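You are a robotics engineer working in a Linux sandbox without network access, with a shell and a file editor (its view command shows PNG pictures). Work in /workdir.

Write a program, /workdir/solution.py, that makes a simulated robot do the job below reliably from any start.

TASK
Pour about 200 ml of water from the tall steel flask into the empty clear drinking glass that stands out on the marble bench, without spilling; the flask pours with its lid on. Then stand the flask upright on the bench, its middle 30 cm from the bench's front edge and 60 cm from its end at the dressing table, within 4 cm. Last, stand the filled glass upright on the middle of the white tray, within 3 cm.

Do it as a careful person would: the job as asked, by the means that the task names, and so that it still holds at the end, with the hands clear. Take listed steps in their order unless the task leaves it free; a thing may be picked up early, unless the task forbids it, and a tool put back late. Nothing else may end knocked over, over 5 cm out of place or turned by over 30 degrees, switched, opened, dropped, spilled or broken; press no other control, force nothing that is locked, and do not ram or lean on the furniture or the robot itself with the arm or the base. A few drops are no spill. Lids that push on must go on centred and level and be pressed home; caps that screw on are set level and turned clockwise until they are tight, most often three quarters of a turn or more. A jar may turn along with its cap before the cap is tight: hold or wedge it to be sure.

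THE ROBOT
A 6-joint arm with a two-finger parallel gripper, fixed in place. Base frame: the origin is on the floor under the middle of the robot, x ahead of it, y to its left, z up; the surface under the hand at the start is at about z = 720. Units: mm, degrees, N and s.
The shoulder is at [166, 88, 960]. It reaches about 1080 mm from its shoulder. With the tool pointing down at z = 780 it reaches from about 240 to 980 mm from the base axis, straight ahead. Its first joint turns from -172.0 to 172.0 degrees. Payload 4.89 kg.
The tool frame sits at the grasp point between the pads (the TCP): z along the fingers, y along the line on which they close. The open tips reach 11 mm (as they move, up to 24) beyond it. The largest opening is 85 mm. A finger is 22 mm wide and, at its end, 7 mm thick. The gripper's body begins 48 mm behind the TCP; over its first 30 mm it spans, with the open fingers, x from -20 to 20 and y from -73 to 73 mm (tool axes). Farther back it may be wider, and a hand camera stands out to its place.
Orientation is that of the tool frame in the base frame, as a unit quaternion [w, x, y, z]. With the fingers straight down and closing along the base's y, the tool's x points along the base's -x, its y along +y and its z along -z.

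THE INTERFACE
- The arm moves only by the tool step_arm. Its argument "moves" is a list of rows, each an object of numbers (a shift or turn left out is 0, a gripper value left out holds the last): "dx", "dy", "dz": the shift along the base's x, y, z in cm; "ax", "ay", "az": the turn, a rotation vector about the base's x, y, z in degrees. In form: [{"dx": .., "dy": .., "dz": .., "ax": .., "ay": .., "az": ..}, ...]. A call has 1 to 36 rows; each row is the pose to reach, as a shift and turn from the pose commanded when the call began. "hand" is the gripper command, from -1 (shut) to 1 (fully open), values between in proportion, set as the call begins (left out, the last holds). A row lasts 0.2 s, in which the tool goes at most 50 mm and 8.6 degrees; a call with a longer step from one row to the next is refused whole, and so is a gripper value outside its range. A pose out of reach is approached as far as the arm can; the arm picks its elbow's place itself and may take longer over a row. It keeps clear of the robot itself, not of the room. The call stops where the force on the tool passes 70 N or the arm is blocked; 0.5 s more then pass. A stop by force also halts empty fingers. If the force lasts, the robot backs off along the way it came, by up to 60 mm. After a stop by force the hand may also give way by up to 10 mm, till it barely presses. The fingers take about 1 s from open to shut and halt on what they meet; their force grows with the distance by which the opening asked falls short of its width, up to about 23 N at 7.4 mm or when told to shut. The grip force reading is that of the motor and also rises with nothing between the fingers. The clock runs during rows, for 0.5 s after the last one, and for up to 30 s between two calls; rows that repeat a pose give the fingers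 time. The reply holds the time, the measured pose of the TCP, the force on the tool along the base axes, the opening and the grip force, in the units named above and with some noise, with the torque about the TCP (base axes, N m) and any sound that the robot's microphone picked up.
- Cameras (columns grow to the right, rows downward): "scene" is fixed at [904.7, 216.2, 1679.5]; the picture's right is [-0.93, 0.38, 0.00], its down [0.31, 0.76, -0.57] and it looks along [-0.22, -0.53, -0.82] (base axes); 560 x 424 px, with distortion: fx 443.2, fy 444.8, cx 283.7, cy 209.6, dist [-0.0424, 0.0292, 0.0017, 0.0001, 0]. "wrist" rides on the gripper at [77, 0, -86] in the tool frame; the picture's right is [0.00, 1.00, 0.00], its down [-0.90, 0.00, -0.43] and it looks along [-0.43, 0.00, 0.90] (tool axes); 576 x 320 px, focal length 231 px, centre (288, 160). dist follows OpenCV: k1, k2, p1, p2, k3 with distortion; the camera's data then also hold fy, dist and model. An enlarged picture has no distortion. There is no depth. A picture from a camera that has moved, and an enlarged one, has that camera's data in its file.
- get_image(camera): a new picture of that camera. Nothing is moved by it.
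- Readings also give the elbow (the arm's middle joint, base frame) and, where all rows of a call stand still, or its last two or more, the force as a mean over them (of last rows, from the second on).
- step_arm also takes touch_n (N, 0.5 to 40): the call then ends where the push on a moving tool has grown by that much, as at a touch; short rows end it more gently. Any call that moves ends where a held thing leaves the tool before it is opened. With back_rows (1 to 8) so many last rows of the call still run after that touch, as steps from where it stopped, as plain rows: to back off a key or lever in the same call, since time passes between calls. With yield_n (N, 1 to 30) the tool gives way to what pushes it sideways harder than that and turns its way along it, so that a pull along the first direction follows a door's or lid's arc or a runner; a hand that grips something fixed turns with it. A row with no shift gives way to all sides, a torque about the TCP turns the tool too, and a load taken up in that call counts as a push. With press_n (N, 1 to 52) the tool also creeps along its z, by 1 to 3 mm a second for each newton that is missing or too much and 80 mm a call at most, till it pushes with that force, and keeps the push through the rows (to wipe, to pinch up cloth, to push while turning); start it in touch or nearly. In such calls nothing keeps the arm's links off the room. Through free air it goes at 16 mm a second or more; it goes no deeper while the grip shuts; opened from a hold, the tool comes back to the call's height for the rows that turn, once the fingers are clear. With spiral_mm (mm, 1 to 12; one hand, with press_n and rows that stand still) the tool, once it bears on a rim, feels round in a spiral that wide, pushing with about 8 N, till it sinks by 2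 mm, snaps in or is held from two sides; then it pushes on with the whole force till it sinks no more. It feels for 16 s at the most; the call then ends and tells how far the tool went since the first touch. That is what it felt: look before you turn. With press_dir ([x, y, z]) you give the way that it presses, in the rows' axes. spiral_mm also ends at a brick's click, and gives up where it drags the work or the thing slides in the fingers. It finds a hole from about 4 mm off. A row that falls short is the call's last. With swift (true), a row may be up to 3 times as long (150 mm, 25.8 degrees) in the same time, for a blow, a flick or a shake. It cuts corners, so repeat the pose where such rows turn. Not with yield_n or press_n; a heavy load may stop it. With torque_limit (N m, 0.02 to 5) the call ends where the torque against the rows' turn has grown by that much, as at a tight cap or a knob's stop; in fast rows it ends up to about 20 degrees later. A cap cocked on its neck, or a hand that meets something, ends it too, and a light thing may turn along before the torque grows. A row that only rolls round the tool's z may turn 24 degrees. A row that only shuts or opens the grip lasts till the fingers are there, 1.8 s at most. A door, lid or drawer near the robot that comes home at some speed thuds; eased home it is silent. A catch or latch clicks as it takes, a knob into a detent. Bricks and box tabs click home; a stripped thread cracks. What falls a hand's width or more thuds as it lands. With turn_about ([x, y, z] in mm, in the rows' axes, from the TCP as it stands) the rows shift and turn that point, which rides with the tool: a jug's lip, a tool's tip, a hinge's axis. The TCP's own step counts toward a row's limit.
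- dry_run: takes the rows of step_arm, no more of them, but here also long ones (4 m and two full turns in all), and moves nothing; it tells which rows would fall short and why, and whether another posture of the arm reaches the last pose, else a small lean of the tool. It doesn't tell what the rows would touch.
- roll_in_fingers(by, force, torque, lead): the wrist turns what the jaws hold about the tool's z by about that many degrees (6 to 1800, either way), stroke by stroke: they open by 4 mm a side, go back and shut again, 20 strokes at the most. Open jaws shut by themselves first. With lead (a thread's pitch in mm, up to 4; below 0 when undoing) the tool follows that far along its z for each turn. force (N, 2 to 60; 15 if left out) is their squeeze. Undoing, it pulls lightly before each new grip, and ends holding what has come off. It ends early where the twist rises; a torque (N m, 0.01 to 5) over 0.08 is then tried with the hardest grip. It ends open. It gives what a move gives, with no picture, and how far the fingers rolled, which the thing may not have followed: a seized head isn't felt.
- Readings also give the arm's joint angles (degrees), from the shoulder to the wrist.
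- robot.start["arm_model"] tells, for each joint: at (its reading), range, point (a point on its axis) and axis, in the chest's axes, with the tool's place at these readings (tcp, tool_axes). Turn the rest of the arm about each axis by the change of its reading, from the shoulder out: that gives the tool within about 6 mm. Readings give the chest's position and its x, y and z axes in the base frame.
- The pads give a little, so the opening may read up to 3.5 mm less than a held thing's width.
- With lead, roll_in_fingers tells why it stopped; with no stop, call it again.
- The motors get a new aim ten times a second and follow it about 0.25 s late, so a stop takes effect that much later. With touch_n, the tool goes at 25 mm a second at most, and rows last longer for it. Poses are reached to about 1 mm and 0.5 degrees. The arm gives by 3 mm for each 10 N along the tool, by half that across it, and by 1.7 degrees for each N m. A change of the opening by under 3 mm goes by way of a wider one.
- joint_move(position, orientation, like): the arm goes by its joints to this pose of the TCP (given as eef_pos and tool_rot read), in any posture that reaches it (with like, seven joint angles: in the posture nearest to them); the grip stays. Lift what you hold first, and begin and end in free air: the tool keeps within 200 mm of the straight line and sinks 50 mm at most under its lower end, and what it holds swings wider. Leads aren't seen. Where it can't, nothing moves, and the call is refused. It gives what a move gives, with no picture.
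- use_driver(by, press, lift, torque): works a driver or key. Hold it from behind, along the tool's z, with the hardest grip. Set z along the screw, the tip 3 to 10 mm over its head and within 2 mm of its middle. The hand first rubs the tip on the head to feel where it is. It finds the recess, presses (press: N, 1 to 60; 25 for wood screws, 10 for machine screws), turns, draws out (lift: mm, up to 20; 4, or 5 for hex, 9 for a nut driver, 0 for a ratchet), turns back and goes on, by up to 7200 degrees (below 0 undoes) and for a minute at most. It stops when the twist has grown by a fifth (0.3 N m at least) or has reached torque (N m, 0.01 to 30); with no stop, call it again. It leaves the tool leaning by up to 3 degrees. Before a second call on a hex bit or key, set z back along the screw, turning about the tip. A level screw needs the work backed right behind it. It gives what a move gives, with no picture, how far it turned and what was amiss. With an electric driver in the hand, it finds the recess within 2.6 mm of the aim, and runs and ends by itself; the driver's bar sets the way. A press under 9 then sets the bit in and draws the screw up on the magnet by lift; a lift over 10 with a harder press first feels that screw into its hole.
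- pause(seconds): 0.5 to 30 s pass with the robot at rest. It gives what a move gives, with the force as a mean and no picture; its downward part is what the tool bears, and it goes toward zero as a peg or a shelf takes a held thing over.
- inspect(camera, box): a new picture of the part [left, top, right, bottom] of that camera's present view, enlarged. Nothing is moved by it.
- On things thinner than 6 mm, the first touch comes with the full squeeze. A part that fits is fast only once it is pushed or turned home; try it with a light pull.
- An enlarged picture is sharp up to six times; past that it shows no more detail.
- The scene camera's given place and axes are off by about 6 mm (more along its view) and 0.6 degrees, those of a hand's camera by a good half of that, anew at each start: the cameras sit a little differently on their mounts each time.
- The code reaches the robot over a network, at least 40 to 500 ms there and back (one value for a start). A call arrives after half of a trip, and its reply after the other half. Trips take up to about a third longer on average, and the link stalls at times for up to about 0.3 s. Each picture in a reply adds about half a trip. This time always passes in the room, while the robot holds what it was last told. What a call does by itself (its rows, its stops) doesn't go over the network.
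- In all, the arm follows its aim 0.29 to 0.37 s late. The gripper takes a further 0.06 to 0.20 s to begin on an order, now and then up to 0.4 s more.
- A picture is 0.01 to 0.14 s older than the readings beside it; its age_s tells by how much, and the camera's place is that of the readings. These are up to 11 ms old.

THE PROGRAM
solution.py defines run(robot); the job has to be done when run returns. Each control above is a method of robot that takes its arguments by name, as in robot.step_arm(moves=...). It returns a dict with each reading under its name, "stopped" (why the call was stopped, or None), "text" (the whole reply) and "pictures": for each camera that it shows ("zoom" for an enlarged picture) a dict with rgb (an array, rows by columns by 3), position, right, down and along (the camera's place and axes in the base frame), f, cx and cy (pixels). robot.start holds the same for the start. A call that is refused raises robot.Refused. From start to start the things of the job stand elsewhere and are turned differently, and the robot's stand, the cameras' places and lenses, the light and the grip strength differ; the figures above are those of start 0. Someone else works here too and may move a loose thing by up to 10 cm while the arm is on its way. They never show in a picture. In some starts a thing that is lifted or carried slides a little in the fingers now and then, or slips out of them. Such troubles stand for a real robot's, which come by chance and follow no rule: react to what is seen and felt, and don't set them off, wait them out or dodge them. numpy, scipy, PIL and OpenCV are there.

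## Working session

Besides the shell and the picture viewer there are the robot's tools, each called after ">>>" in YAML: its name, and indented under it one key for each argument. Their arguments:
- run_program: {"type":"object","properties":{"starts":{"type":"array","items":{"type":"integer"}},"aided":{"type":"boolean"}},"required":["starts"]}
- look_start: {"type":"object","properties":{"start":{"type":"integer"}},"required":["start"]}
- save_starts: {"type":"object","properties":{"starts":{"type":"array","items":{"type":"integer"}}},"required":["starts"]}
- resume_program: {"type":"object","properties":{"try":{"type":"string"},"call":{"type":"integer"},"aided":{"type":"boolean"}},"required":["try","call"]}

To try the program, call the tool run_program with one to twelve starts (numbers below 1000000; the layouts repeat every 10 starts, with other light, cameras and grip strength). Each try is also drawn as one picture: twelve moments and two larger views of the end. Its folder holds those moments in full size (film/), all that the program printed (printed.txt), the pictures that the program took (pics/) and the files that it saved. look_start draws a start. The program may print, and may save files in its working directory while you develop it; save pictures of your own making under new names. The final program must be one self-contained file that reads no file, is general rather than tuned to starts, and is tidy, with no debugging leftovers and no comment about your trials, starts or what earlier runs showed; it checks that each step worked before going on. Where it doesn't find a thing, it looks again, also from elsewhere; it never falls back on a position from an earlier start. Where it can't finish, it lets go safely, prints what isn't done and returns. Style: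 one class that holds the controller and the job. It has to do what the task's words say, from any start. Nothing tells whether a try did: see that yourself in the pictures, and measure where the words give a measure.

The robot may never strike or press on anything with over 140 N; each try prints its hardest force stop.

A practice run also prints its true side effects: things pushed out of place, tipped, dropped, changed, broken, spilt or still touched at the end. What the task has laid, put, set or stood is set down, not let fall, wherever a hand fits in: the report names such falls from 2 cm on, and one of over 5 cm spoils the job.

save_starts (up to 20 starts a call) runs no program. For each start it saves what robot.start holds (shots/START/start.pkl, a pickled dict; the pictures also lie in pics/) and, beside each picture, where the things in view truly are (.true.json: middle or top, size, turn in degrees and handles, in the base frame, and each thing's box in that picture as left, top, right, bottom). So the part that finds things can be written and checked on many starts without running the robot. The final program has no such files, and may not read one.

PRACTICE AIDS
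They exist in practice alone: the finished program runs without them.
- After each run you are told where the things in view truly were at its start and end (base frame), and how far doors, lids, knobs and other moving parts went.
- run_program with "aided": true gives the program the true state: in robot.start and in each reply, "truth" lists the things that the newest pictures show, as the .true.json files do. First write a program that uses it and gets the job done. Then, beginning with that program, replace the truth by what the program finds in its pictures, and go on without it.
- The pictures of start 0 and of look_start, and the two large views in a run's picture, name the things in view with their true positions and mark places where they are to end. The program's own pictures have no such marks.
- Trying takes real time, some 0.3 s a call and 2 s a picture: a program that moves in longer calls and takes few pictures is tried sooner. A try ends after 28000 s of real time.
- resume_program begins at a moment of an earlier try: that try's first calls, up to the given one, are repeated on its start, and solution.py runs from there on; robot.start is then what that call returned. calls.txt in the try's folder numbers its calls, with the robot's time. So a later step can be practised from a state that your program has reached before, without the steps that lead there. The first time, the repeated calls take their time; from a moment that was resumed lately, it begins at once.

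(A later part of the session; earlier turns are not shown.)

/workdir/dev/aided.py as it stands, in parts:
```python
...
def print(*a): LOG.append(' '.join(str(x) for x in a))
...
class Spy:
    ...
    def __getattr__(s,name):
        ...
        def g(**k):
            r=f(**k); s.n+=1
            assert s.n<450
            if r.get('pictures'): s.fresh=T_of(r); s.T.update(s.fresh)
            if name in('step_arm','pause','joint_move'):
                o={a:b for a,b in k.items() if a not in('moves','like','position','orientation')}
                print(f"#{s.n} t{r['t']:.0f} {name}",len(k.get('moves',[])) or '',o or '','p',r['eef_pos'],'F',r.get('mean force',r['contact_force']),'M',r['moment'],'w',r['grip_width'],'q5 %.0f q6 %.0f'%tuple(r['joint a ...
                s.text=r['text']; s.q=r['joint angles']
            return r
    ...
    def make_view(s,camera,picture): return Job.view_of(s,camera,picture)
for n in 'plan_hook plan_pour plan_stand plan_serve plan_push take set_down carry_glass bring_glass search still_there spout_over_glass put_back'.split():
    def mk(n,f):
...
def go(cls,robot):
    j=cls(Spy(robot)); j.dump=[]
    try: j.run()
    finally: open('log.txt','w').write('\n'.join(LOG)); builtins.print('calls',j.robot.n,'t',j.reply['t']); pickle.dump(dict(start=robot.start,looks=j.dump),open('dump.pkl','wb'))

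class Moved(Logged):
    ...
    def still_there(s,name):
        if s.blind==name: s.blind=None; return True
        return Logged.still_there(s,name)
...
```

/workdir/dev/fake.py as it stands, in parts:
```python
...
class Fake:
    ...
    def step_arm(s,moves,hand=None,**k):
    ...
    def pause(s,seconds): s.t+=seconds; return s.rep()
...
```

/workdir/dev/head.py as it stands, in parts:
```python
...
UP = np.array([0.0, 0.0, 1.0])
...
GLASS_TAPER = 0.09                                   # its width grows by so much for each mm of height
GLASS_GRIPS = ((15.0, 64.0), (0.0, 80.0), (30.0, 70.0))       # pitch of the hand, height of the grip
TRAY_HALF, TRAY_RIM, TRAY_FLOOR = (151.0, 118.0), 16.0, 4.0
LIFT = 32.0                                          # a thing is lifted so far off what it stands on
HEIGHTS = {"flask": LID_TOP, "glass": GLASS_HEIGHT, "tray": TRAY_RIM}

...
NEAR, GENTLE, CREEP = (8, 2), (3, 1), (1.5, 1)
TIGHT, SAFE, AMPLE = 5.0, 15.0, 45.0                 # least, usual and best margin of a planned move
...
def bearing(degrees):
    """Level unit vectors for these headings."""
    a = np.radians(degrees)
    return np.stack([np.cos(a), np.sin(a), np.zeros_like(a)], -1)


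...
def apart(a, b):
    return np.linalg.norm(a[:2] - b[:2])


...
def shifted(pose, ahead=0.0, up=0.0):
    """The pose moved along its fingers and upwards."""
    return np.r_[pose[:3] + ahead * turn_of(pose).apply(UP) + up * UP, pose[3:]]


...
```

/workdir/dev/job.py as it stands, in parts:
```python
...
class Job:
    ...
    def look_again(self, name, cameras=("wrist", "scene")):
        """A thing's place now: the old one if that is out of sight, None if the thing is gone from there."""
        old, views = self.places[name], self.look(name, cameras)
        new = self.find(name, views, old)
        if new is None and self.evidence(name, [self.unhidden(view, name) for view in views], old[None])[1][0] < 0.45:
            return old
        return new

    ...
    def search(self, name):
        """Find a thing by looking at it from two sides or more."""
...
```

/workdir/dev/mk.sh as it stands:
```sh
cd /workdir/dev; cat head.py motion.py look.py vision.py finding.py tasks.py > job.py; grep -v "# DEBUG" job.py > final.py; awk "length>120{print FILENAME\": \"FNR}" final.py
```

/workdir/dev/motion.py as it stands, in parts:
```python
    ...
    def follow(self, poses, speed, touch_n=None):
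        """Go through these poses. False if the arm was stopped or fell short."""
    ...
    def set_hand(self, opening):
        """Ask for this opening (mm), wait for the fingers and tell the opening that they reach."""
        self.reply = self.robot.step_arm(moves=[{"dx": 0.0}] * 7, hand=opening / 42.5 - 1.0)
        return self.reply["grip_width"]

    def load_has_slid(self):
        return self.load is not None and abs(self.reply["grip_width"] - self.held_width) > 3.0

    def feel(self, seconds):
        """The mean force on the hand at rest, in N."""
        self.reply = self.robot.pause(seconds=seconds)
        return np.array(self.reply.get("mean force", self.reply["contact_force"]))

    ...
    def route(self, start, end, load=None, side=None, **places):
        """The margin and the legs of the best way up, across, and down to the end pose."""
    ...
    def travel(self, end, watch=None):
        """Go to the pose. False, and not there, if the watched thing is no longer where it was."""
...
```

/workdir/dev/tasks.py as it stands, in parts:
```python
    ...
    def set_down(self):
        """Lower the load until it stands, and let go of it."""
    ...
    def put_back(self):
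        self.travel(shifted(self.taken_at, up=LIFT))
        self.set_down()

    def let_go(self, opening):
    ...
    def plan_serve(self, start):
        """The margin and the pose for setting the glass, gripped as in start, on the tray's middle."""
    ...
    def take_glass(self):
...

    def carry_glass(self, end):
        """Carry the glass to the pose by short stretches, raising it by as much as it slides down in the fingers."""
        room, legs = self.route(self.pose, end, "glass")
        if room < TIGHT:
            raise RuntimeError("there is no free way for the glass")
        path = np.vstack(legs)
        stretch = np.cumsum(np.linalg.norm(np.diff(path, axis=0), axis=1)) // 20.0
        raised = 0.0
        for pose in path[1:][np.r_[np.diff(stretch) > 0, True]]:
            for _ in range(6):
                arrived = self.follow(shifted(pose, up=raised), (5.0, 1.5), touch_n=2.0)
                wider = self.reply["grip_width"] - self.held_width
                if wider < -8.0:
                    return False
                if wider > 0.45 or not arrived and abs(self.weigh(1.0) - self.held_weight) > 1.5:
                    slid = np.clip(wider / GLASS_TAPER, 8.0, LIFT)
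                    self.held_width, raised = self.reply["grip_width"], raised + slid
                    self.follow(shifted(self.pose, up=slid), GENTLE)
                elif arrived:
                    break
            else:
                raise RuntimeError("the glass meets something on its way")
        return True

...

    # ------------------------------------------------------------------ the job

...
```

```bash
cd /workdir && for f in runs/018_start21 runs/019_start32 runs/019_start35 runs/020_start43 runs/020_start45; do p=$f/log.txt; [ -f $p ] || p=$f/printed.txt; echo $f; awk '/>> take \(.glass/{f=1} f&&/^#/{print}' $p | grep -E "w 6[0-9]" | sed -E 's/^#([0-9]+) t([0-9]+) (step_arm|pause) .*p \[.*, ([0-9.]+)\] F.* w ([0-9.]+) .*/t\2:z\4:w\5/' | tr '\n' ' '; echo; done
```

```text
runs/018_start21
t359:z783.4:w63.6 t363:z814.4:w66.3 t365:z814.6:w66.3 t367:z814.6:w66.3 t368:z812.8:w66.3 t370:z812.8:w66.3 t371:z812.7:w66.3 t372:z812.7:w66.3 t431:z783.6:w63.0 t434:z815.1:w63.0 t437:z815.0:w63.0 t438:z815.8:w63.0 t440:z816.7:w63.0 t441:z816.2:w67.4 t444:z847.8:w66.6 t446:z848.3:w66.6 t447:z848.2:w66.6 t449:z848.4:w66.6 t451:z847.9:w66.6 t452:z847.8:w66.6 t454:z847.9:w66.6 t456:z847.0:w66.6 t458:z847.5:w66.6 t459:z847.7:w66.6 t461:z847.2:w66.6 t462:z847.6:w66.6 t464:z847.8:w66.6 t469:z820.4:w66.6 t471:z820.6:w66.6 t472:z820.4:w66.6 t473:z820.4:w66.6 
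runs/019_start32
t351:z783.5:w63.4 t354:z815.3:w63.4 t357:z815.3:w63.4 t358:z815.0:w63.4 t360:z816.5:w63.4 t362:z815.9:w63.4 t363:z815.3:w63.4 t364:z816.2:w67.0 t367:z847.5:w65.2 t369:z848.2:w65.2 t370:z847.5:w65.2 t372:z848.4:w65.2 t374:z848.5:w65.2 t375:z847.6:w65.2 t377:z848.0:w65.2 t379:z847.7:w65.2 t380:z847.5:w65.2 t382:z848.7:w65.2 t384:z848.8:w65.2 t390:z810.7:w65.2 t392:z802.0:w65.2 t393:z802.1:w65.2 t394:z801.8:w65.2 t396:z801.8:w65.2 
runs/019_start35
t376:z798.0:w66.1 t379:z830.2:w66.1 t382:z830.2:w66.1 t384:z831.2:w66.1 t385:z831.6:w65.2 t386:z831.0:w65.2 t388:z830.1:w65.2 t389:z830.2:w65.2 t391:z830.2:w65.2 t393:z831.1:w65.2 t394:z831.5:w65.2 t395:z831.8:w65.2 t397:z831.2:w65.2 t398:z830.7:w65.2 t400:z830.9:w65.2 t402:z830.0:w65.2 t403:z830.8:w65.2 t404:z830.4:w65.2 t406:z830.1:w65.2 t408:z829.8:w65.2 t409:z830.0:w65.2 t410:z831.0:w65.2 t412:z831.1:w65.2 t417:z803.3:w65.2 t418:z803.6:w65.2 t419:z803.3:w65.2 t421:z803.3:w65.2 t422:z803.2:w65.2 t424:z803.2:w65.2 
runs/020_start43
t388:z799.4:w66.6 t391:z831.5:w66.6 t394:z831.5:w66.6 t396:z832.6:w66.6 t398:z832.0:w66.6 t399:z832.0:w66.6 t402:z832.4:w66.6 t403:z832.3:w66.6 t405:z831.7:w66.6 t407:z832.0:w66.6 t409:z831.9:w66.6 t411:z831.5:w66.6 t412:z832.3:w66.6 t415:z832.0:w66.6 t416:z831.9:w66.6 t418:z831.7:w66.6 t420:z832.0:w66.6 t422:z831.7:w65.7 t423:z831.5:w65.7 t425:z831.5:w65.7 t427:z831.5:w65.7 t428:z831.5:w65.7 t431:z831.2:w65.7 t436:z804.3:w65.7 t438:z804.5:w65.7 t439:z804.3:w65.7 t441:z804.3:w65.7 
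runs/020_start45
t399:z800.0:w66.0 t402:z831.8:w66.0 t404:z831.7:w66.0 t406:z831.8:w66.0 t408:z831.9:w66.0 t409:z832.2:w66.0 t411:z832.2:w66.0 t413:z832.6:w66.0 t414:z832.8:w65.2 t416:z832.5:w65.2 t418:z831.6:w65.2 t419:z832.1:w65.2 t421:z832.2:w65.2 t423:z832.3:w65.2 t424:z832.0:w65.2 t426:z832.0:w65.2 t428:z831.6:w65.2 t429:z832.3:w65.2 t431:z831.6:w65.2 t433:z832.5:w65.2 t434:z832.7:w65.2 t436:z832.3:w65.2 t438:z832.6:w65.2 t442:z804.8:w65.2 t444:z805.0:w65.2 t445:z804.7:w65.2 t447:z804.7:w65.2 t448:z804.8:w65.2 t450:z804.7:w65.2 
```

```bash
cd /workdir && cat > solution.py <<'E'
def run(robot):
    s=robot.start
    r=robot.get_image(camera='wrist')
    t=r.get('truth') or []
    if isinstance(t,dict): t=t['things']
    print(s['t'],s['eef_pos'],s['contact_force'],s['moment'],s['grip_width'],s['grasp_force'],s['stopped'],[(x['name'],x['centre'],x.get('tilt')) for x in t if 'glass' in x['name']])
E
```

```text
(no output)
```

>>> resume_program:
  try: "024_start61"
  call: 153
  aided: true

```text
start 61: the program ran to its end; ended at 443 s after 1 calls; force stops 0; side effects: glass is still touched; picture: runs/029_start61/film.png
truly, at the start (base frame, mm): steel flask middle [605.0, -434.0, 866.0], turned 165.0 degrees; drinking glass middle [698.0, -145.0, 786.0], turned 58.0 degrees; marble bench top [569.0, -562.0, 720.0], turned -135.0 degrees; white tray middle [879.0, -300.0, 729.0], turned -134.0 degrees; flask lid middle [620.0, -438.0, 1012.0], turned 165.0 degrees
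truly, at the end (base frame, mm): steel flask middle [501.0, -505.0, 866.0], turned -138.0 degrees; drinking glass middle [759.0, -195.0, 821.0], turned 56.0 degrees; marble bench top [569.0, -562.0, 720.0], turned -135.0 degrees; white tray middle [879.0, -300.0, 729.0], turned -134.0 degrees; flask lid middle [512.0, -494.0, 1012.0], turned -138.0 degrees
442.5 [758.3, -195.1, 825.3] [-0.4, 0.1, -3.7] [0.04, 0.01, -0.02] 64.1 20.3 None [('drinking glass', [759.0, -195.0, 821.0], 1)]
```

>>> resume_program:
  try: "024_start61"
  call: 154
  aided: true

```text
start 61: the program ran to its end; ended at 445 s after 1 calls; force stops 0; side effects: glass is still touched; picture: runs/030_start61/film.png
truly, at the start (base frame, mm): steel flask middle [605.0, -434.0, 866.0], turned 165.0 degrees; drinking glass middle [698.0, -145.0, 786.0], turned 58.0 degrees; marble bench top [569.0, -562.0, 720.0], turned -135.0 degrees; white tray middle [879.0, -300.0, 729.0], turned -134.0 degrees; flask lid middle [620.0, -438.0, 1012.0], turned 165.0 degrees
truly, at the end (base frame, mm): steel flask middle [501.0, -505.0, 866.0], turned -138.0 degrees; drinking glass middle [768.0, -205.0, 805.0], turned 56.0 degrees; marble bench top [569.0, -562.0, 720.0], turned -135.0 degrees; white tray middle [879.0, -300.0, 729.0], turned -134.0 degrees; flask lid middle [512.0, -494.0, 1012.0], turned -138.0 degrees
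444.2 [768.3, -204.1, 825.2] [-0.5, 0.0, 0.5] [0.05, 0.02, -0.01] 67.7 0.3 stopped in row 4: the force on the tool changed by as much as was asked; the commanded pose now lies on the row's line, as far along as the tool got [('drinking glass', [768.0, -205.0, 805.0], 1)]
```

>>> resume_program:
  try: "024_start61"
  call: 158
  aided: true

```text
start 61: the program ran to its end; ended at 452 s after 1 calls; force stops 0; side effects: glass is still touched; picture: runs/031_start61/film.png
truly, at the start (base frame, mm): steel flask middle [605.0, -434.0, 866.0], turned 165.0 degrees; drinking glass middle [698.0, -145.0, 786.0], turned 58.0 degrees; marble bench top [569.0, -562.0, 720.0], turned -135.0 degrees; white tray middle [879.0, -300.0, 729.0], turned -134.0 degrees; flask lid middle [620.0, -438.0, 1012.0], turned 165.0 degrees
truly, at the end (base frame, mm): steel flask middle [501.0, -505.0, 866.0], turned -138.0 degrees; drinking glass middle [798.0, -225.0, 804.0], turned 60.0 degrees; marble bench top [569.0, -562.0, 720.0], turned -135.0 degrees; white tray middle [879.0, -300.0, 729.0], turned -134.0 degrees; flask lid middle [512.0, -494.0, 1012.0], turned -138.0 degrees
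452.1 [795.8, -225.8, 857.4] [-0.4, 0.1, 0.4] [0.04, 0.02, -0.02] 70.5 20.3 None [('drinking glass', [798.0, -225.0, 804.0], 6)]
```

>>> resume_program:
  try: "024_start61"
  call: 159
  aided: true

```text
start 61: the program ran to its end; ended at 454 s after 1 calls; force stops 0; side effects: glass is still touched; picture: runs/032_start61/film.png
truly, at the start (base frame, mm): steel flask middle [605.0, -434.0, 866.0], turned 165.0 degrees; drinking glass middle [698.0, -145.0, 786.0], turned 58.0 degrees; marble bench top [569.0, -562.0, 720.0], turned -135.0 degrees; white tray middle [879.0, -300.0, 729.0], turned -134.0 degrees; flask lid middle [620.0, -438.0, 1012.0], turned 165.0 degrees
truly, at the end (base frame, mm): steel flask middle [501.0, -505.0, 866.0], turned -138.0 degrees; drinking glass middle [813.0, -240.0, 805.0], turned 59.0 degrees; marble bench top [569.0, -562.0, 720.0], turned -135.0 degrees; white tray middle [879.0, -300.0, 729.0], turned -134.0 degrees; flask lid middle [512.0, -494.0, 1012.0], turned -138.0 degrees
453.6 [810.2, -240.1, 857.3] [-0.4, 0.1, 0.4] [0.04, 0.02, -0.02] 70.5 20.3 None [('drinking glass', [813.0, -240.0, 805.0], 6)]
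```

>>> resume_program:
  try: "024_start61"
  call: 161
  aided: true

```text
start 61: the program ran to its end; ended at 458 s after 1 calls; force stops 0; side effects: glass is still touched; picture: runs/033_start61/film.png
truly, at the start (base frame, mm): steel flask middle [605.0, -434.0, 866.0], turned 165.0 degrees; drinking glass middle [698.0, -145.0, 786.0], turned 58.0 degrees; marble bench top [569.0, -562.0, 720.0], turned -135.0 degrees; white tray middle [879.0, -300.0, 729.0], turned -134.0 degrees; flask lid middle [620.0, -438.0, 1012.0], turned 165.0 degrees
truly, at the end (base frame, mm): steel flask middle [501.0, -505.0, 866.0], turned -138.0 degrees; drinking glass middle [818.0, -244.0, 837.0], turned 59.0 degrees; marble bench top [569.0, -562.0, 720.0], turned -135.0 degrees; white tray middle [879.0, -300.0, 729.0], turned -134.0 degrees; flask lid middle [512.0, -494.0, 1012.0], turned -138.0 degrees
457.7 [815.5, -244.4, 890.2] [-0.4, 0.0, -3.7] [0.03, 0.02, -0.02] 70.5 20.3 None [('drinking glass', [818.0, -244.0, 837.0], 6)]
```

```bash
cd /workdir && cat > solution.py <<'E'
def run(robot):
    def g():
        r=robot.get_image(camera='wrist'); t=r.get('truth') or []
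        if isinstance(t,dict): t=t['things']
        return [(x['centre'],x.get('tilt')) for x in t if 'glass' in x['name']]
    print(robot.start['text'])
    for i in range(10):
        r=robot.pause(seconds=0.5); print('rest',r['t'],r['eef_pos'],r['grip_width'],r['grasp_force'],r['mean force'],g() if i%3==2 else '')
    for i in range(6):
        r=robot.step_arm(moves=[dict(dz=0.25),dict(dz=0.5)]); print(r['t'],r['eef_pos'],r['grip_width'],r['grasp_force'],r['contact_force'],r['stopped'],g())
E
```

```text
(no output)
```

>>> resume_program:
  try: "024_start61"
  call: 154
  aided: true

```text
start 61: the program ran to its end; ended at 466 s after 25 calls; force stops 0; side effects: glass is still touched; picture: runs/034_start61/film.png
truly, at the start (base frame, mm): steel flask middle [605.0, -434.0, 866.0], turned 165.0 degrees; drinking glass middle [698.0, -145.0, 786.0], turned 58.0 degrees; marble bench top [569.0, -562.0, 720.0], turned -135.0 degrees; white tray middle [879.0, -300.0, 729.0], turned -134.0 degrees; flask lid middle [620.0, -438.0, 1012.0], turned 165.0 degrees
truly, at the end (base frame, mm): steel flask middle [501.0, -505.0, 866.0], turned -138.0 degrees; drinking glass middle [769.0, -204.0, 835.0], turned 56.0 degrees; marble bench top [569.0, -562.0, 720.0], turned -135.0 degrees; white tray middle [879.0, -300.0, 729.0], turned -134.0 degrees; flask lid middle [512.0, -494.0, 1012.0], turned -138.0 degrees
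t: 444.2
eef_pos: [768.3, -204.1, 825.2]
tool_rot: [0.13, 0.778, -0.16, 0.594]
contact_force: [-0.5, 0.0, 0.5]
moment: [0.05, 0.02, -0.01]
grip_width: 67.7
grasp_force: 0.3
joint angles: [-27.7, 39.2, 0.0, 101.9, 35.9, -86.5, -1.7]
elbow: [303.4, -119.9, 1290.5]
joints allow a turn about the tool's z of: [170.0, -170.0]
chest position: [0.1, 0.1, 959.9]
chest axes: [[1.0, 0.0, 0.0], [0.0, 1.0, 0.0], [0.0, 0.0, 1.0]]
stopped in row 4: the force on the tool changed by as much as was asked; the commanded pose now lies on the row's line, as far along as the tool got
rest 445.3 [768.0, -204.4, 825.4] 65.8 21.0 [-0.42, -0.59, -0.06] 
rest 446.6 [768.1, -204.4, 825.4] 65.8 20.4 [-0.38, -0.3, -0.19] 
rest 447.8 [768.1, -204.4, 825.4] 65.8 21.0 [-0.22, -0.13, -0.01] [([768.0, -205.0, 805.0], 1)]
rest 449.2 [768.1, -204.4, 825.4] 65.8 20.9 [-0.47, -0.01, -0.01] 
rest 450.4 [768.1, -204.4, 825.4] 65.8 20.5 [-0.23, 0.08, 0.15] 
rest 451.6 [768.1, -204.4, 825.4] 65.8 20.9 [-0.4, -0.12, -0.12] [([768.0, -205.0, 805.0], 1)]
rest 453.1 [768.1, -204.4, 825.4] 65.8 20.6 [-0.15, -0.04, -0.14] 
rest 454.4 [768.1, -204.4, 825.4] 65.8 20.8 [0.1, -0.06, 0.06] 
rest 455.6 [768.1, -204.4, 825.4] 65.8 21.1 [-0.02, -0.06, 0.08] [([768.0, -205.0, 805.0], 1)]
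rest 457.1 [768.1, -204.4, 825.4] 65.8 20.6 [0.22, 0.13, 0.16] 
458.3 [768.2, -204.5, 829.7] 65.8 20.7 [-0.8, -0.2, -4.6] None [([768.0, -205.0, 809.0], 1)]
459.7 [767.6, -204.5, 835.2] 65.8 20.5 [-0.6, -0.5, -4.9] None [([768.0, -205.0, 815.0], 1)]
461.1 [769.0, -203.8, 840.0] 65.8 20.8 [-0.4, -0.1, -4.3] None [([769.0, -204.0, 820.0], 1)]
462.5 [769.5, -204.0, 844.9] 65.8 20.3 [-1.0, -0.4, -4.0] None [([770.0, -204.0, 825.0], 1)]
463.9 [769.7, -204.3, 849.8] 65.8 20.3 [-0.4, 0.3, -4.6] None [([770.0, -205.0, 830.0], 1)]
465.4 [768.9, -204.1, 855.5] 65.8 20.4 [-0.3, 0.9, -3.6] None [([769.0, -204.0, 835.0], 1)]
```

```bash
cd /workdir && cat > solution.py <<'E'
def run(robot):
    s=robot.start
    r=robot.get_image(camera='wrist')
    t=r.get('truth') or []
    if isinstance(t,dict): t=t['things']
    print(s['t'],r['t'],s['eef_pos'],s['contact_force'],s['grip_width'],s['grasp_force'],s['stopped'],[(x['name'],x['centre'],x.get('tilt')) for x in t if 'glass' in x['name']])
    r=robot.pause(seconds=0.5); print('rest',r['t'],r['eef_pos'],r['grip_width'],r['grasp_force'],r['mean force'])
E
```

```text
(no output)
```

>>> resume_program:
  try: "024_start61"
  call: 155
  aided: true

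```text
start 61: the program crashed; ended at 447 s after 1 calls; force stops 0; side effects: glass is still touched; picture: runs/035_start61/film.png
truly, at the start (base frame, mm): steel flask middle [605.0, -434.0, 866.0], turned 165.0 degrees; drinking glass middle [698.0, -145.0, 786.0], turned 58.0 degrees; marble bench top [569.0, -562.0, 720.0], turned -135.0 degrees; white tray middle [879.0, -300.0, 729.0], turned -134.0 degrees; flask lid middle [620.0, -438.0, 1012.0], turned 165.0 degrees
truly, at the end (base frame, mm): steel flask middle [501.0, -505.0, 866.0], turned -138.0 degrees; drinking glass middle [769.0, -203.0, 836.0], turned 56.0 degrees; marble bench top [569.0, -562.0, 720.0], turned -135.0 degrees; white tray middle [879.0, -300.0, 729.0], turned -134.0 degrees; flask lid middle [512.0, -494.0, 1012.0], turned -138.0 degrees
Traceback (most recent call last):
  File "solution.py", line 6, in run
    print(s['t'],r['t'],s['eef_pos'],s['contact_force'],s['grip_width'],s['grasp_force'],s['stopped'],[(x['name'],x['centre'],x.get('tilt')) for x in t if 'glass' in x['name']])
                 ~^^^^^
KeyError: 't'
```

>>> resume_program:
  try: "024_start61"
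  call: 157
  aided: true

```text
start 61: the program crashed; ended at 450 s after 1 calls; force stops 0; side effects: glass is still touched; picture: runs/036_start61/film.png
truly, at the start (base frame, mm): steel flask middle [605.0, -434.0, 866.0], turned 165.0 degrees; drinking glass middle [698.0, -145.0, 786.0], turned 58.0 degrees; marble bench top [569.0, -562.0, 720.0], turned -135.0 degrees; white tray middle [879.0, -300.0, 729.0], turned -134.0 degrees; flask lid middle [620.0, -438.0, 1012.0], turned 165.0 degrees
truly, at the end (base frame, mm): steel flask middle [501.0, -505.0, 866.0], turned -138.0 degrees; drinking glass middle [789.0, -222.0, 837.0], turned 55.0 degrees; marble bench top [569.0, -562.0, 720.0], turned -135.0 degrees; white tray middle [879.0, -300.0, 729.0], turned -134.0 degrees; flask lid middle [512.0, -494.0, 1012.0], turned -138.0 degrees
Traceback (most recent call last):
  File "solution.py", line 6, in run
    print(s['t'],r['t'],s['eef_pos'],s['contact_force'],s['grip_width'],s['grasp_force'],s['stopped'],[(x['name'],x['centre'],x.get('tilt')) for x in t if 'glass' in x['name']])
                 ~^^^^^
KeyError: 't'
```

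```bash
cd /workdir/dev && python3 - <<'E'
def sub(fn,a,b):
    s=open(fn).read(); assert s.count(a)==1,(fn,a,s.count(a)); open(fn,'w').write(s.replace(a,b))
s=open('tasks.py').read()
a=s.index('    def carry_glass(self, end):'); b=s.index('    # ------------------------------------------------------------------ the job')
s=s[:a]+'''    def off_tray(self):
        """How far the hand is outside the tray's edge; below 0 inside it."""
        tray = self.places["tray"]
        return (np.abs(bearing(tray[2] + np.array([0, 90]))[:, :2] @ (self.pose[:2] - tray[:2])) - TRAY_HALF).max()

    def glass_can_stand(self):
        """Whether the held glass is low over the bench or the tray's floor, with its foot clear of the rim."""
        return self.pose[2] < self.taken_at[2] + 2 * LIFT and not OVER_RIM[0] < self.off_tray() < OVER_RIM[1]

    def move_glass(self, pose):
        """Move the held glass a short way. False if it slides in the fingers or meets something."""
        for _ in range(3):
            arrived = self.follow(pose, (5.0, 1.5), touch_n=2.0)
            if self.load_has_slid() or not arrived and np.linalg.norm(self.feel(1.0) + self.held_weight * UP) > 1.0:
                return False
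            if arrived:
                return True
        return False

    def carry_glass(self, end):
        """Carry the glass to the pose. False if it slides: it then only goes on or back to where it can stand."""
        room, legs = self.route(self.pose, end, "glass")
        if room < TIGHT:
            raise RuntimeError("there is no free way for the glass")
        path = np.vstack(legs)
        stretch = np.cumsum(np.linalg.norm(np.diff(path, axis=0), axis=1)) // 20.0
        ahead, behind, slides = list(path[1:][np.r_[np.diff(stretch) > 0, True]]), [path[0]], 0
        while ahead and not (slides and self.glass_can_stand()):
            if self.move_glass(shifted(ahead[0], up=HITCH * min(slides, 2))):
                behind.append(ahead.pop(0))
                continue
            slides += 1
            if slides > 5:
                raise RuntimeError("the glass does not stay fast in the fingers")
            self.held_width = self.set_hand(0.0)
            if slides == 1 and self.off_tray() > 15.0:       # its foot is not yet on the rim
                ahead = behind[::-1]
            if slides <= 2 and not self.glass_can_stand():
                self.follow(shifted(self.pose, up=HITCH), GENTLE)
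        return not slides

    def bring_glass(self):
        """Carry the glass over the tray's middle, or as far as it stays fast in the fingers."""
        for _ in range(5):
            pose = self.plan_serve(self.taken_at)[1]
            if not self.carry_glass(np.r_[pose[:2], self.pose[2], pose[3:]]):
                return
            old, tray = self.places["tray"], self.look_again("tray")
            if tray is None:
                self.carry_glass(shifted(self.taken_at, up=LIFT))
                return
            self.places["tray"] = tray
            if apart(tray, old) < 6.0:
                return
        raise RuntimeError("the tray does not stay in its place")

    def serve_glass(self):
        """Stand the glass on the middle of the tray, with a new grip after each slide, and see that it is there."""
        for _ in range(12):
            self.take_glass()
            self.bring_glass()
            self.places["glass"] = np.r_[self.pose[:2], 0.0]
            self.set_down()
            self.search("glass")
            self.still_there("tray")
            if apart(self.places["glass"], self.places["tray"]) < 24.0:
                return
        raise RuntimeError("the glass does not get to the middle of the tray")

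'''+s[b:]
open('tasks.py','w').write(s)
sub('tasks.py','''        self.travel(shifted(self.taken_at, up=LIFT))
        self.set_down()
''','''        (self.carry_glass if self.load == "glass" else self.travel)(shifted(self.taken_at, up=LIFT))
        self.set_down()
''')
sub('motion.py','''        return self.load is not None and abs(self.reply["grip_width"] - self.held_width) > 3.0''',
'''        return self.load is not None and not -3.0 < self.reply["grip_width"] - self.held_width < GRIP_PLAY[self.load]''')
sub('head.py','(0.0, 80.0)','(0.0, 74.0)')
sub('head.py','''LIFT = 32.0                                          # a thing is lifted so far off what it stands on
''','''OVER_RIM = (-55.0, 42.0)                             # so far from the tray's edge, the glass may meet the rim
LIFT = 32.0                                          # a thing is lifted so far off what it stands on
HITCH = 8.0                                          # and so much more to take it off the rim after a slide
GRIP_PLAY = {"flask": 3.0, "glass": 0.8}             # an opening that grows by more tells of a slide
''')
sub('aided.py','carry_glass bring_glass','carry_glass bring_glass glass_can_stand')
sub('aided.py','assert s.n<450','assert s.n<900')
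E
sh mk.sh; cat > ../solution.py <<'E'
import sys; sys.path.insert(0,'/workdir/dev')
import aided
def run(robot): aided.go(aided.Logged, robot)
E
cat fake2.py; timeout 500 python3 fake2.py 1 40 | tail -5
```

```text
import fake,sys,io,contextlib,collections
from fake import *
fake.V=False
rg=np.random.default_rng(int(sys.argv[1])); n=0
while n<int(sys.argv[2]):
    i=int(rg.integers(10)); r=Fake(i); b=r.P['bench']; A=bearing(b[2]+np.array([0,90]))[:,:2]
    loc=dict(glass=(rg.uniform(200,420),rg.uniform(170,280)),tray=(rg.uniform(110,270),rg.uniform(420,650)),flask=(rg.uniform(480,730),rg.uniform(320,670)))
    for k,p in loc.items(): r.P[k]=np.r_[b[:2]+np.array(p)@A,0 if k=='glass' else rg.uniform(-180,180)]
    if np.hypot(*r.P['tray'][:2])>1090 or np.hypot(*r.P['flask'][:2])>1000 or apart(r.P['glass'],r.P['tray'])<230 or apart(r.P['glass'],r.P['flask'])<200: continue
    n+=1; P={k:v.copy() for k,v in r.P.items()}; j=J(r); r.job=j; o=io.StringIO()
    with contextlib.redirect_stdout(o): j.run()
    print(i,{k:np.round(v).astype(int).tolist() for k,v in loc.items()},'handle %.0f'%((P['flask'][2]-b[2])%360),'r %.0f'%np.hypot(*P['flask'][:2]),r.calls,o.getvalue().strip()[:70],flush=True)
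5 {'glass': [341, 232], 'tray': [249, 465], 'flask': [506, 458]} handle 110 r 696 153 Done: 192 ml poured, the flask at its place, the glass on the tray.
7 {'glass': [229, 249], 'tray': [199, 517], 'flask': [709, 620]} handle 330 r 946 104 Done: 192 ml poured, the flask at its place, the glass on the tray.
5 {'glass': [401, 187], 'tray': [231, 492], 'flask': [570, 514]} handle 271 r 769 124 Done: 192 ml poured, the flask at its place, the glass on the tray.
4 {'glass': [221, 211], 'tray': [183, 625], 'flask': [585, 413]} handle 14 r 814 107 Done: 192 ml poured, the flask at its place, the glass on the tray.
9 {'glass': [372, 172], 'tray': [136, 492], 'flask': [613, 447]} handle 300 r 909 106 Done: 192 ml poured, the flask at its place, the glass on the tray.
```

>>> run_program:
  starts: [61,21,32,58,73,75]
  aided: true

```text
start 61: the program ran to its end; ended at 466 s after 179 calls; force stops 0; side effects: none; picture: runs/037_start61/film.png
truly, at the start (base frame, mm): steel flask middle [605.0, -434.0, 866.0], turned 165.0 degrees; drinking glass middle [698.0, -145.0, 786.0], turned 58.0 degrees; marble bench top [569.0, -562.0, 720.0], turned -135.0 degrees; white tray middle [879.0, -300.0, 729.0], turned -134.0 degrees; flask lid middle [620.0, -438.0, 1012.0], turned 165.0 degrees
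truly, at the end (base frame, mm): steel flask middle [495.0, -508.0, 866.0], turned -139.0 degrees; drinking glass middle [880.0, -300.0, 790.0], turned 58.0 degrees; marble bench top [569.0, -562.0, 720.0], turned -135.0 degrees; white tray middle [879.0, -300.0, 729.0], turned -134.0 degrees; flask lid middle [507.0, -498.0, 1012.0], turned -139.0 degrees
Done: 193 ml poured, the flask at its place, the glass on the tray.
calls 179 t 463.7

start 21: the program ran to its end; ended at 523 s after 193 calls; force stops 0; side effects: none; picture: runs/037_start21/film.png
truly, at the start (base frame, mm): steel flask middle [605.0, -434.0, 866.0], turned 165.0 degrees; drinking glass middle [698.0, -145.0, 786.0], turned 58.0 degrees; marble bench top [569.0, -562.0, 720.0], turned -135.0 degrees; white tray middle [879.0, -300.0, 729.0], turned -134.0 degrees; flask lid middle [620.0, -438.0, 1012.0], turned 165.0 degrees
truly, at the end (base frame, mm): steel flask middle [498.0, -495.0, 866.0], turned -133.0 degrees; drinking glass middle [880.0, -301.0, 790.0], turned 48.0 degrees; marble bench top [569.0, -562.0, 720.0], turned -135.0 degrees; white tray middle [879.0, -300.0, 729.0], turned -134.0 degrees; flask lid middle [508.0, -483.0, 1012.0], turned -133.0 degrees
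Done: 201 ml poured, the flask at its place, the glass on the tray.
calls 193 t 522.3

start 32: the program ran to its end; ended at 438 s after 173 calls; force stops 0; side effects: none; picture: runs/037_start32/film.png
truly, at the start (base frame, mm): steel flask middle [533.0, -567.0, 866.0], turned 136.0 degrees; drinking glass middle [629.0, -124.0, 786.0], turned -145.0 degrees; marble bench top [534.0, -456.0, 720.0], turned -135.0 degrees; white tray middle [838.0, -262.0, 729.0], turned 31.0 degrees; flask lid middle [544.0, -578.0, 1012.0], turned 136.0 degrees
truly, at the end (base frame, mm): steel flask middle [467.0, -382.0, 866.0], turned -175.0 degrees; drinking glass middle [837.0, -262.0, 790.0], turned 165.0 degrees; marble bench top [534.0, -456.0, 720.0], turned -135.0 degrees; white tray middle [838.0, -262.0, 729.0], turned 31.0 degrees; flask lid middle [482.0, -380.0, 1012.0], turned -175.0 degrees
Done: 198 ml poured, the flask at its place, the glass on the tray.
calls 173 t 437.3

start 58: the program ran to its end; ended at 477 s after 167 calls; force stops 0; side effects: none; picture: runs/037_start58/film.png
truly, at the start (base frame, mm): steel flask middle [473.0, -631.0, 866.0], turned -119.0 degrees; drinking glass middle [671.0, -227.0, 786.0], turned 104.0 degrees; marble bench top [569.0, -562.0, 720.0], turned -135.0 degrees; white tray middle [945.0, -237.0, 729.0], turned -134.0 degrees
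truly, at the end (base frame, mm): steel flask middle [503.0, -494.0, 866.0], turned -136.0 degrees; drinking glass middle [946.0, -236.0, 790.0], turned 107.0 degrees; white tray middle [945.0, -237.0, 729.0], turned -134.0 degrees
Done: 197 ml poured, the flask at its place, the glass on the tray.
calls 167 t 472.7

start 73: the program ran to its end; ended at 468 s after 164 calls; force stops 0; side effects: none; picture: runs/037_start73/film.png
truly, at the start (base frame, mm): steel flask middle [636.0, -682.0, 866.0], turned -170.0 degrees; drinking glass middle [660.0, -290.0, 786.0], turned 6.0 degrees; marble bench top [605.0, -527.0, 720.0], turned -135.0 degrees; white tray middle [998.0, -433.0, 729.0], turned -150.0 degrees
truly, at the end (base frame, mm): steel flask middle [537.0, -472.0, 866.0], turned -118.0 degrees; drinking glass middle [979.0, -428.0, 790.0], turned 16.0 degrees; marble bench top [605.0, -527.0, 720.0], turned -135.0 degrees; white tray middle [998.0, -433.0, 729.0], turned -150.0 degrees; flask lid middle [545.0, -458.0, 1012.0], turned -118.0 degrees
Done: 199 ml poured, the flask at its place, the glass on the tray.
calls 164 t 463.5

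start 75: the program ran to its end; ended at 54 s after 31 calls; force stops 0; side effects: none; picture: runs/037_start75/film.png
truly, at the start (base frame, mm): steel flask middle [871.0, -251.0, 866.0], turned 156.0 degrees; drinking glass middle [478.0, -28.0, 786.0], turned 171.0 degrees; marble bench top [600.0, -295.0, 720.0], turned -90.0 degrees; white tray middle [821.0, 78.0, 729.0], turned -147.0 degrees
truly, at the end (base frame, mm): steel flask middle [871.0, -251.0, 866.0], turned 156.0 degrees; drinking glass middle [478.0, -28.0, 786.0], turned 171.0 degrees; marble bench top [600.0, -295.0, 720.0], turned -90.0 degrees; white tray middle [821.0, 78.0, 729.0], turned -147.0 degrees
Stopped, because the arm was stopped on its way. Not done: finding the things, pouring the water, standing the flask at its place, standing the glass on the tray, checking the flask's place.
calls 31 t 53.4
```

```bash
cd /workdir && cut -c1-420 runs/037_start75/log.txt | head -70; echo; grep -E "plan_serve|can_stand|carry_glass|>> take" runs/037_start{73,61,21,32}/log.txt | cut -c1-200
```

```text
#1 t2 step_arm 8 {'hand': 1.0} p [294.6, -387.8, 1230.5] F [0.2, -1.1, -0.8] M [0.02, -0.01, 0.01] w 85.1 q5 90 q6 -76  
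#2 t6 step_arm 10  p [475.8, -155.1, 1229.9] F [0.4, 0.4, 0.0] M [0.02, 0.01, 0.01] w 85.1 q5 93 q6 32  
      look None: flask [ 885.  -257.2  156. ] tilt 0 glass [478.0, -28.0, 786.0] 0
#4 t9 step_arm 10  p [224.3, -445.8, 1229.9] F [-0.7, -0.3, 0.1] M [-0.02, 0.0, 0.0] w 85.1 q5 85 q6 -71  
      look None: flask [ 885.  -257.2  156. ] tilt 0 glass [478.0, -28.0, 786.0] 0
#6 t14 joint_move   p [452.8, -423.4, 1280.1] F [-0.2, -0.4, 0.7] M [-0.03, 0.05, 0.04] w 85.1 q5 -59 q6 0  
#7 t17 step_arm 7  p [244.2, -525.5, 1231.2] F [-0.1, -0.3, -0.2] M [-0.01, 0.0, 0.0] w 85.1 q5 -77 q6 -9  
      look None: flask [ 885.  -257.2  156. ] tilt 0 glass [478.0, -28.0, 786.0] 0
#10 t21 step_arm 11  p [384.5, -511.4, 1230.5] F [-0.5, 1.4, 0.2] M [-0.01, -0.05, 0.0] w 85.1 q5 -39 q6 -76  
      look None: flask [ 885.  -257.2  156. ] tilt 0 glass [478.0, -28.0, 786.0] 0
#13 t26 step_arm 13  p [614.5, -238.4, 1229.7] F [-0.2, -0.3, 0.1] M [-0.01, 0.01, -0.01] w 85.1 q5 -128 q6 54  
      look None: flask [ 885.  -257.2  156. ] tilt 0 glass [478.0, -28.0, 786.0] 0
#16 t30 step_arm 9  p [508.1, -235.9, 1231.0] F [0.9, 0.9, -0.4] M [0.0, -0.01, -0.02] w 85.1 q5 -66 q6 -18  
      look None: flask [ 885.  -257.2  156. ] tilt 0 glass [478.0, -28.0, 786.0] 0
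#19 t34 step_arm 5  p [408.5, -409.1, 1229.3] F [0.4, 0.0, 0.4] M [-0.01, 0.0, 0.02] w 85.1 q5 -78 q6 -8  
      look None: flask [ 885.  -257.2  156. ] tilt 0 glass [478.0, -28.0, 786.0] 0
#22 t39 step_arm 11  p [536.5, -349.1, 1230.2] F [0.0, 0.0, 0.0] M [-0.01, 0.02, -0.01] w 85.1 q5 -39 q6 -76  
      look None: flask [ 885.  -257.2  156. ] tilt 0 glass [478.0, -28.0, 786.0] 0
#25 t44 step_arm 13  p [659.5, -12.7, 1229.2] F [-0.6, -1.2, 0.3] M [0.0, 0.04, -0.02] w 85.1 q5 -130 q6 56  
      look None: flask [ 885.  -257.2  156. ] tilt 0 glass [478.0, -28.0, 786.0] 0
#28 t48 step_arm 9  p [557.7, -50.2, 1229.8] F [-0.3, -0.6, -0.2] M [-0.02, 0.01, 0.03] w 85.1 q5 -68 q6 -17  
      look None: flask [ 885.  -257.2  156. ] tilt 0 glass [478.0, -28.0, 786.0] 0
#31 t53 step_arm 19  p [232.0, -389.6, 1230.7] F [0.2, -0.4, 0.3] M [0.02, 0.01, 0.0] w 85.1 q5 -56 q6 -28  
SHORT of [  49.6 -577.9 1230.   -95.1   35.     0. ] model [[-109.5    3.8   -0.    76.5  -45.2  -78.2    0. ]] real [-105.3, -17.8, 0.0, 96.4, -55.2, -56.2, -28.0] t: 53.4
eef_pos: [232.0, -389.6, 1230.7]
tool_rot: [0.238, 0.758, -0.461, 0.395]
contact_force: [0.2, -0.4, 0.3]
moment: [0.02, 0.01, 0.0]
grip_width: 85.1
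grasp_force: 0.0
joint angles: [-105.3, -17.8, 0.0, 96.4, -55.2, -56.2, -28.0]
elbow: [99.3, 123.1, 1365.3]
out of reach, approached as far as the arm can: row 13 (row 13: the arm would meet the robot's body; short by 32.0 mm and 4.0 degrees)
joints allow a turn about the tool's z of: [200.0, -140.0]
chest position: [0.0, 0.0, 960.1]
chest axes: [[1.0, -0.0001, 0.0], [0.0001, 1.0, 0.0], [0.0, 0.0, 1.0]]

runs/037_start73/log.txt:>> take ('flask',)
runs/037_start73/log.txt:>> take ('glass',)
runs/037_start73/log.txt:<< plan_serve (np.float64(15.83200631680607), array([ 978.4, -427.3,  788. ,  320. ,   15. ,    0. ]))
runs/037_start73/log.txt:<< carry_glass True
runs/037_start61/log.txt:>> take ('flask',)
runs/037_start61/log.txt:>> take ('glass',)
runs/037_start61/log.txt:<< plan_serve (45.0, array([ 879.5, -299. ,  788. ,  340. ,   15. ,    0. ]))
runs/037_start61/log.txt:<< carry_glass True
runs/037_start21/log.txt:>> take ('flask',)
runs/037_start21/log.txt:>> take ('glass',)
runs/037_start21/log.txt:<< plan_serve (45.0, array([ 880.7, -301. ,  788. ,  330. ,   15. ,    0. ]))
runs/037_start21/log.txt:<< carry_glass True
runs/037_start32/log.txt:>> take ('flask',)
runs/037_start32/log.txt:>> take ('glass',)
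runs/037_start32/log.txt:<< plan_serve (np.float64(38.044915941229874), array([ 837.6, -262.8,  788. ,  310. ,   15. ,    0. ]))
runs/037_start32/log.txt:<< carry_glass True
```

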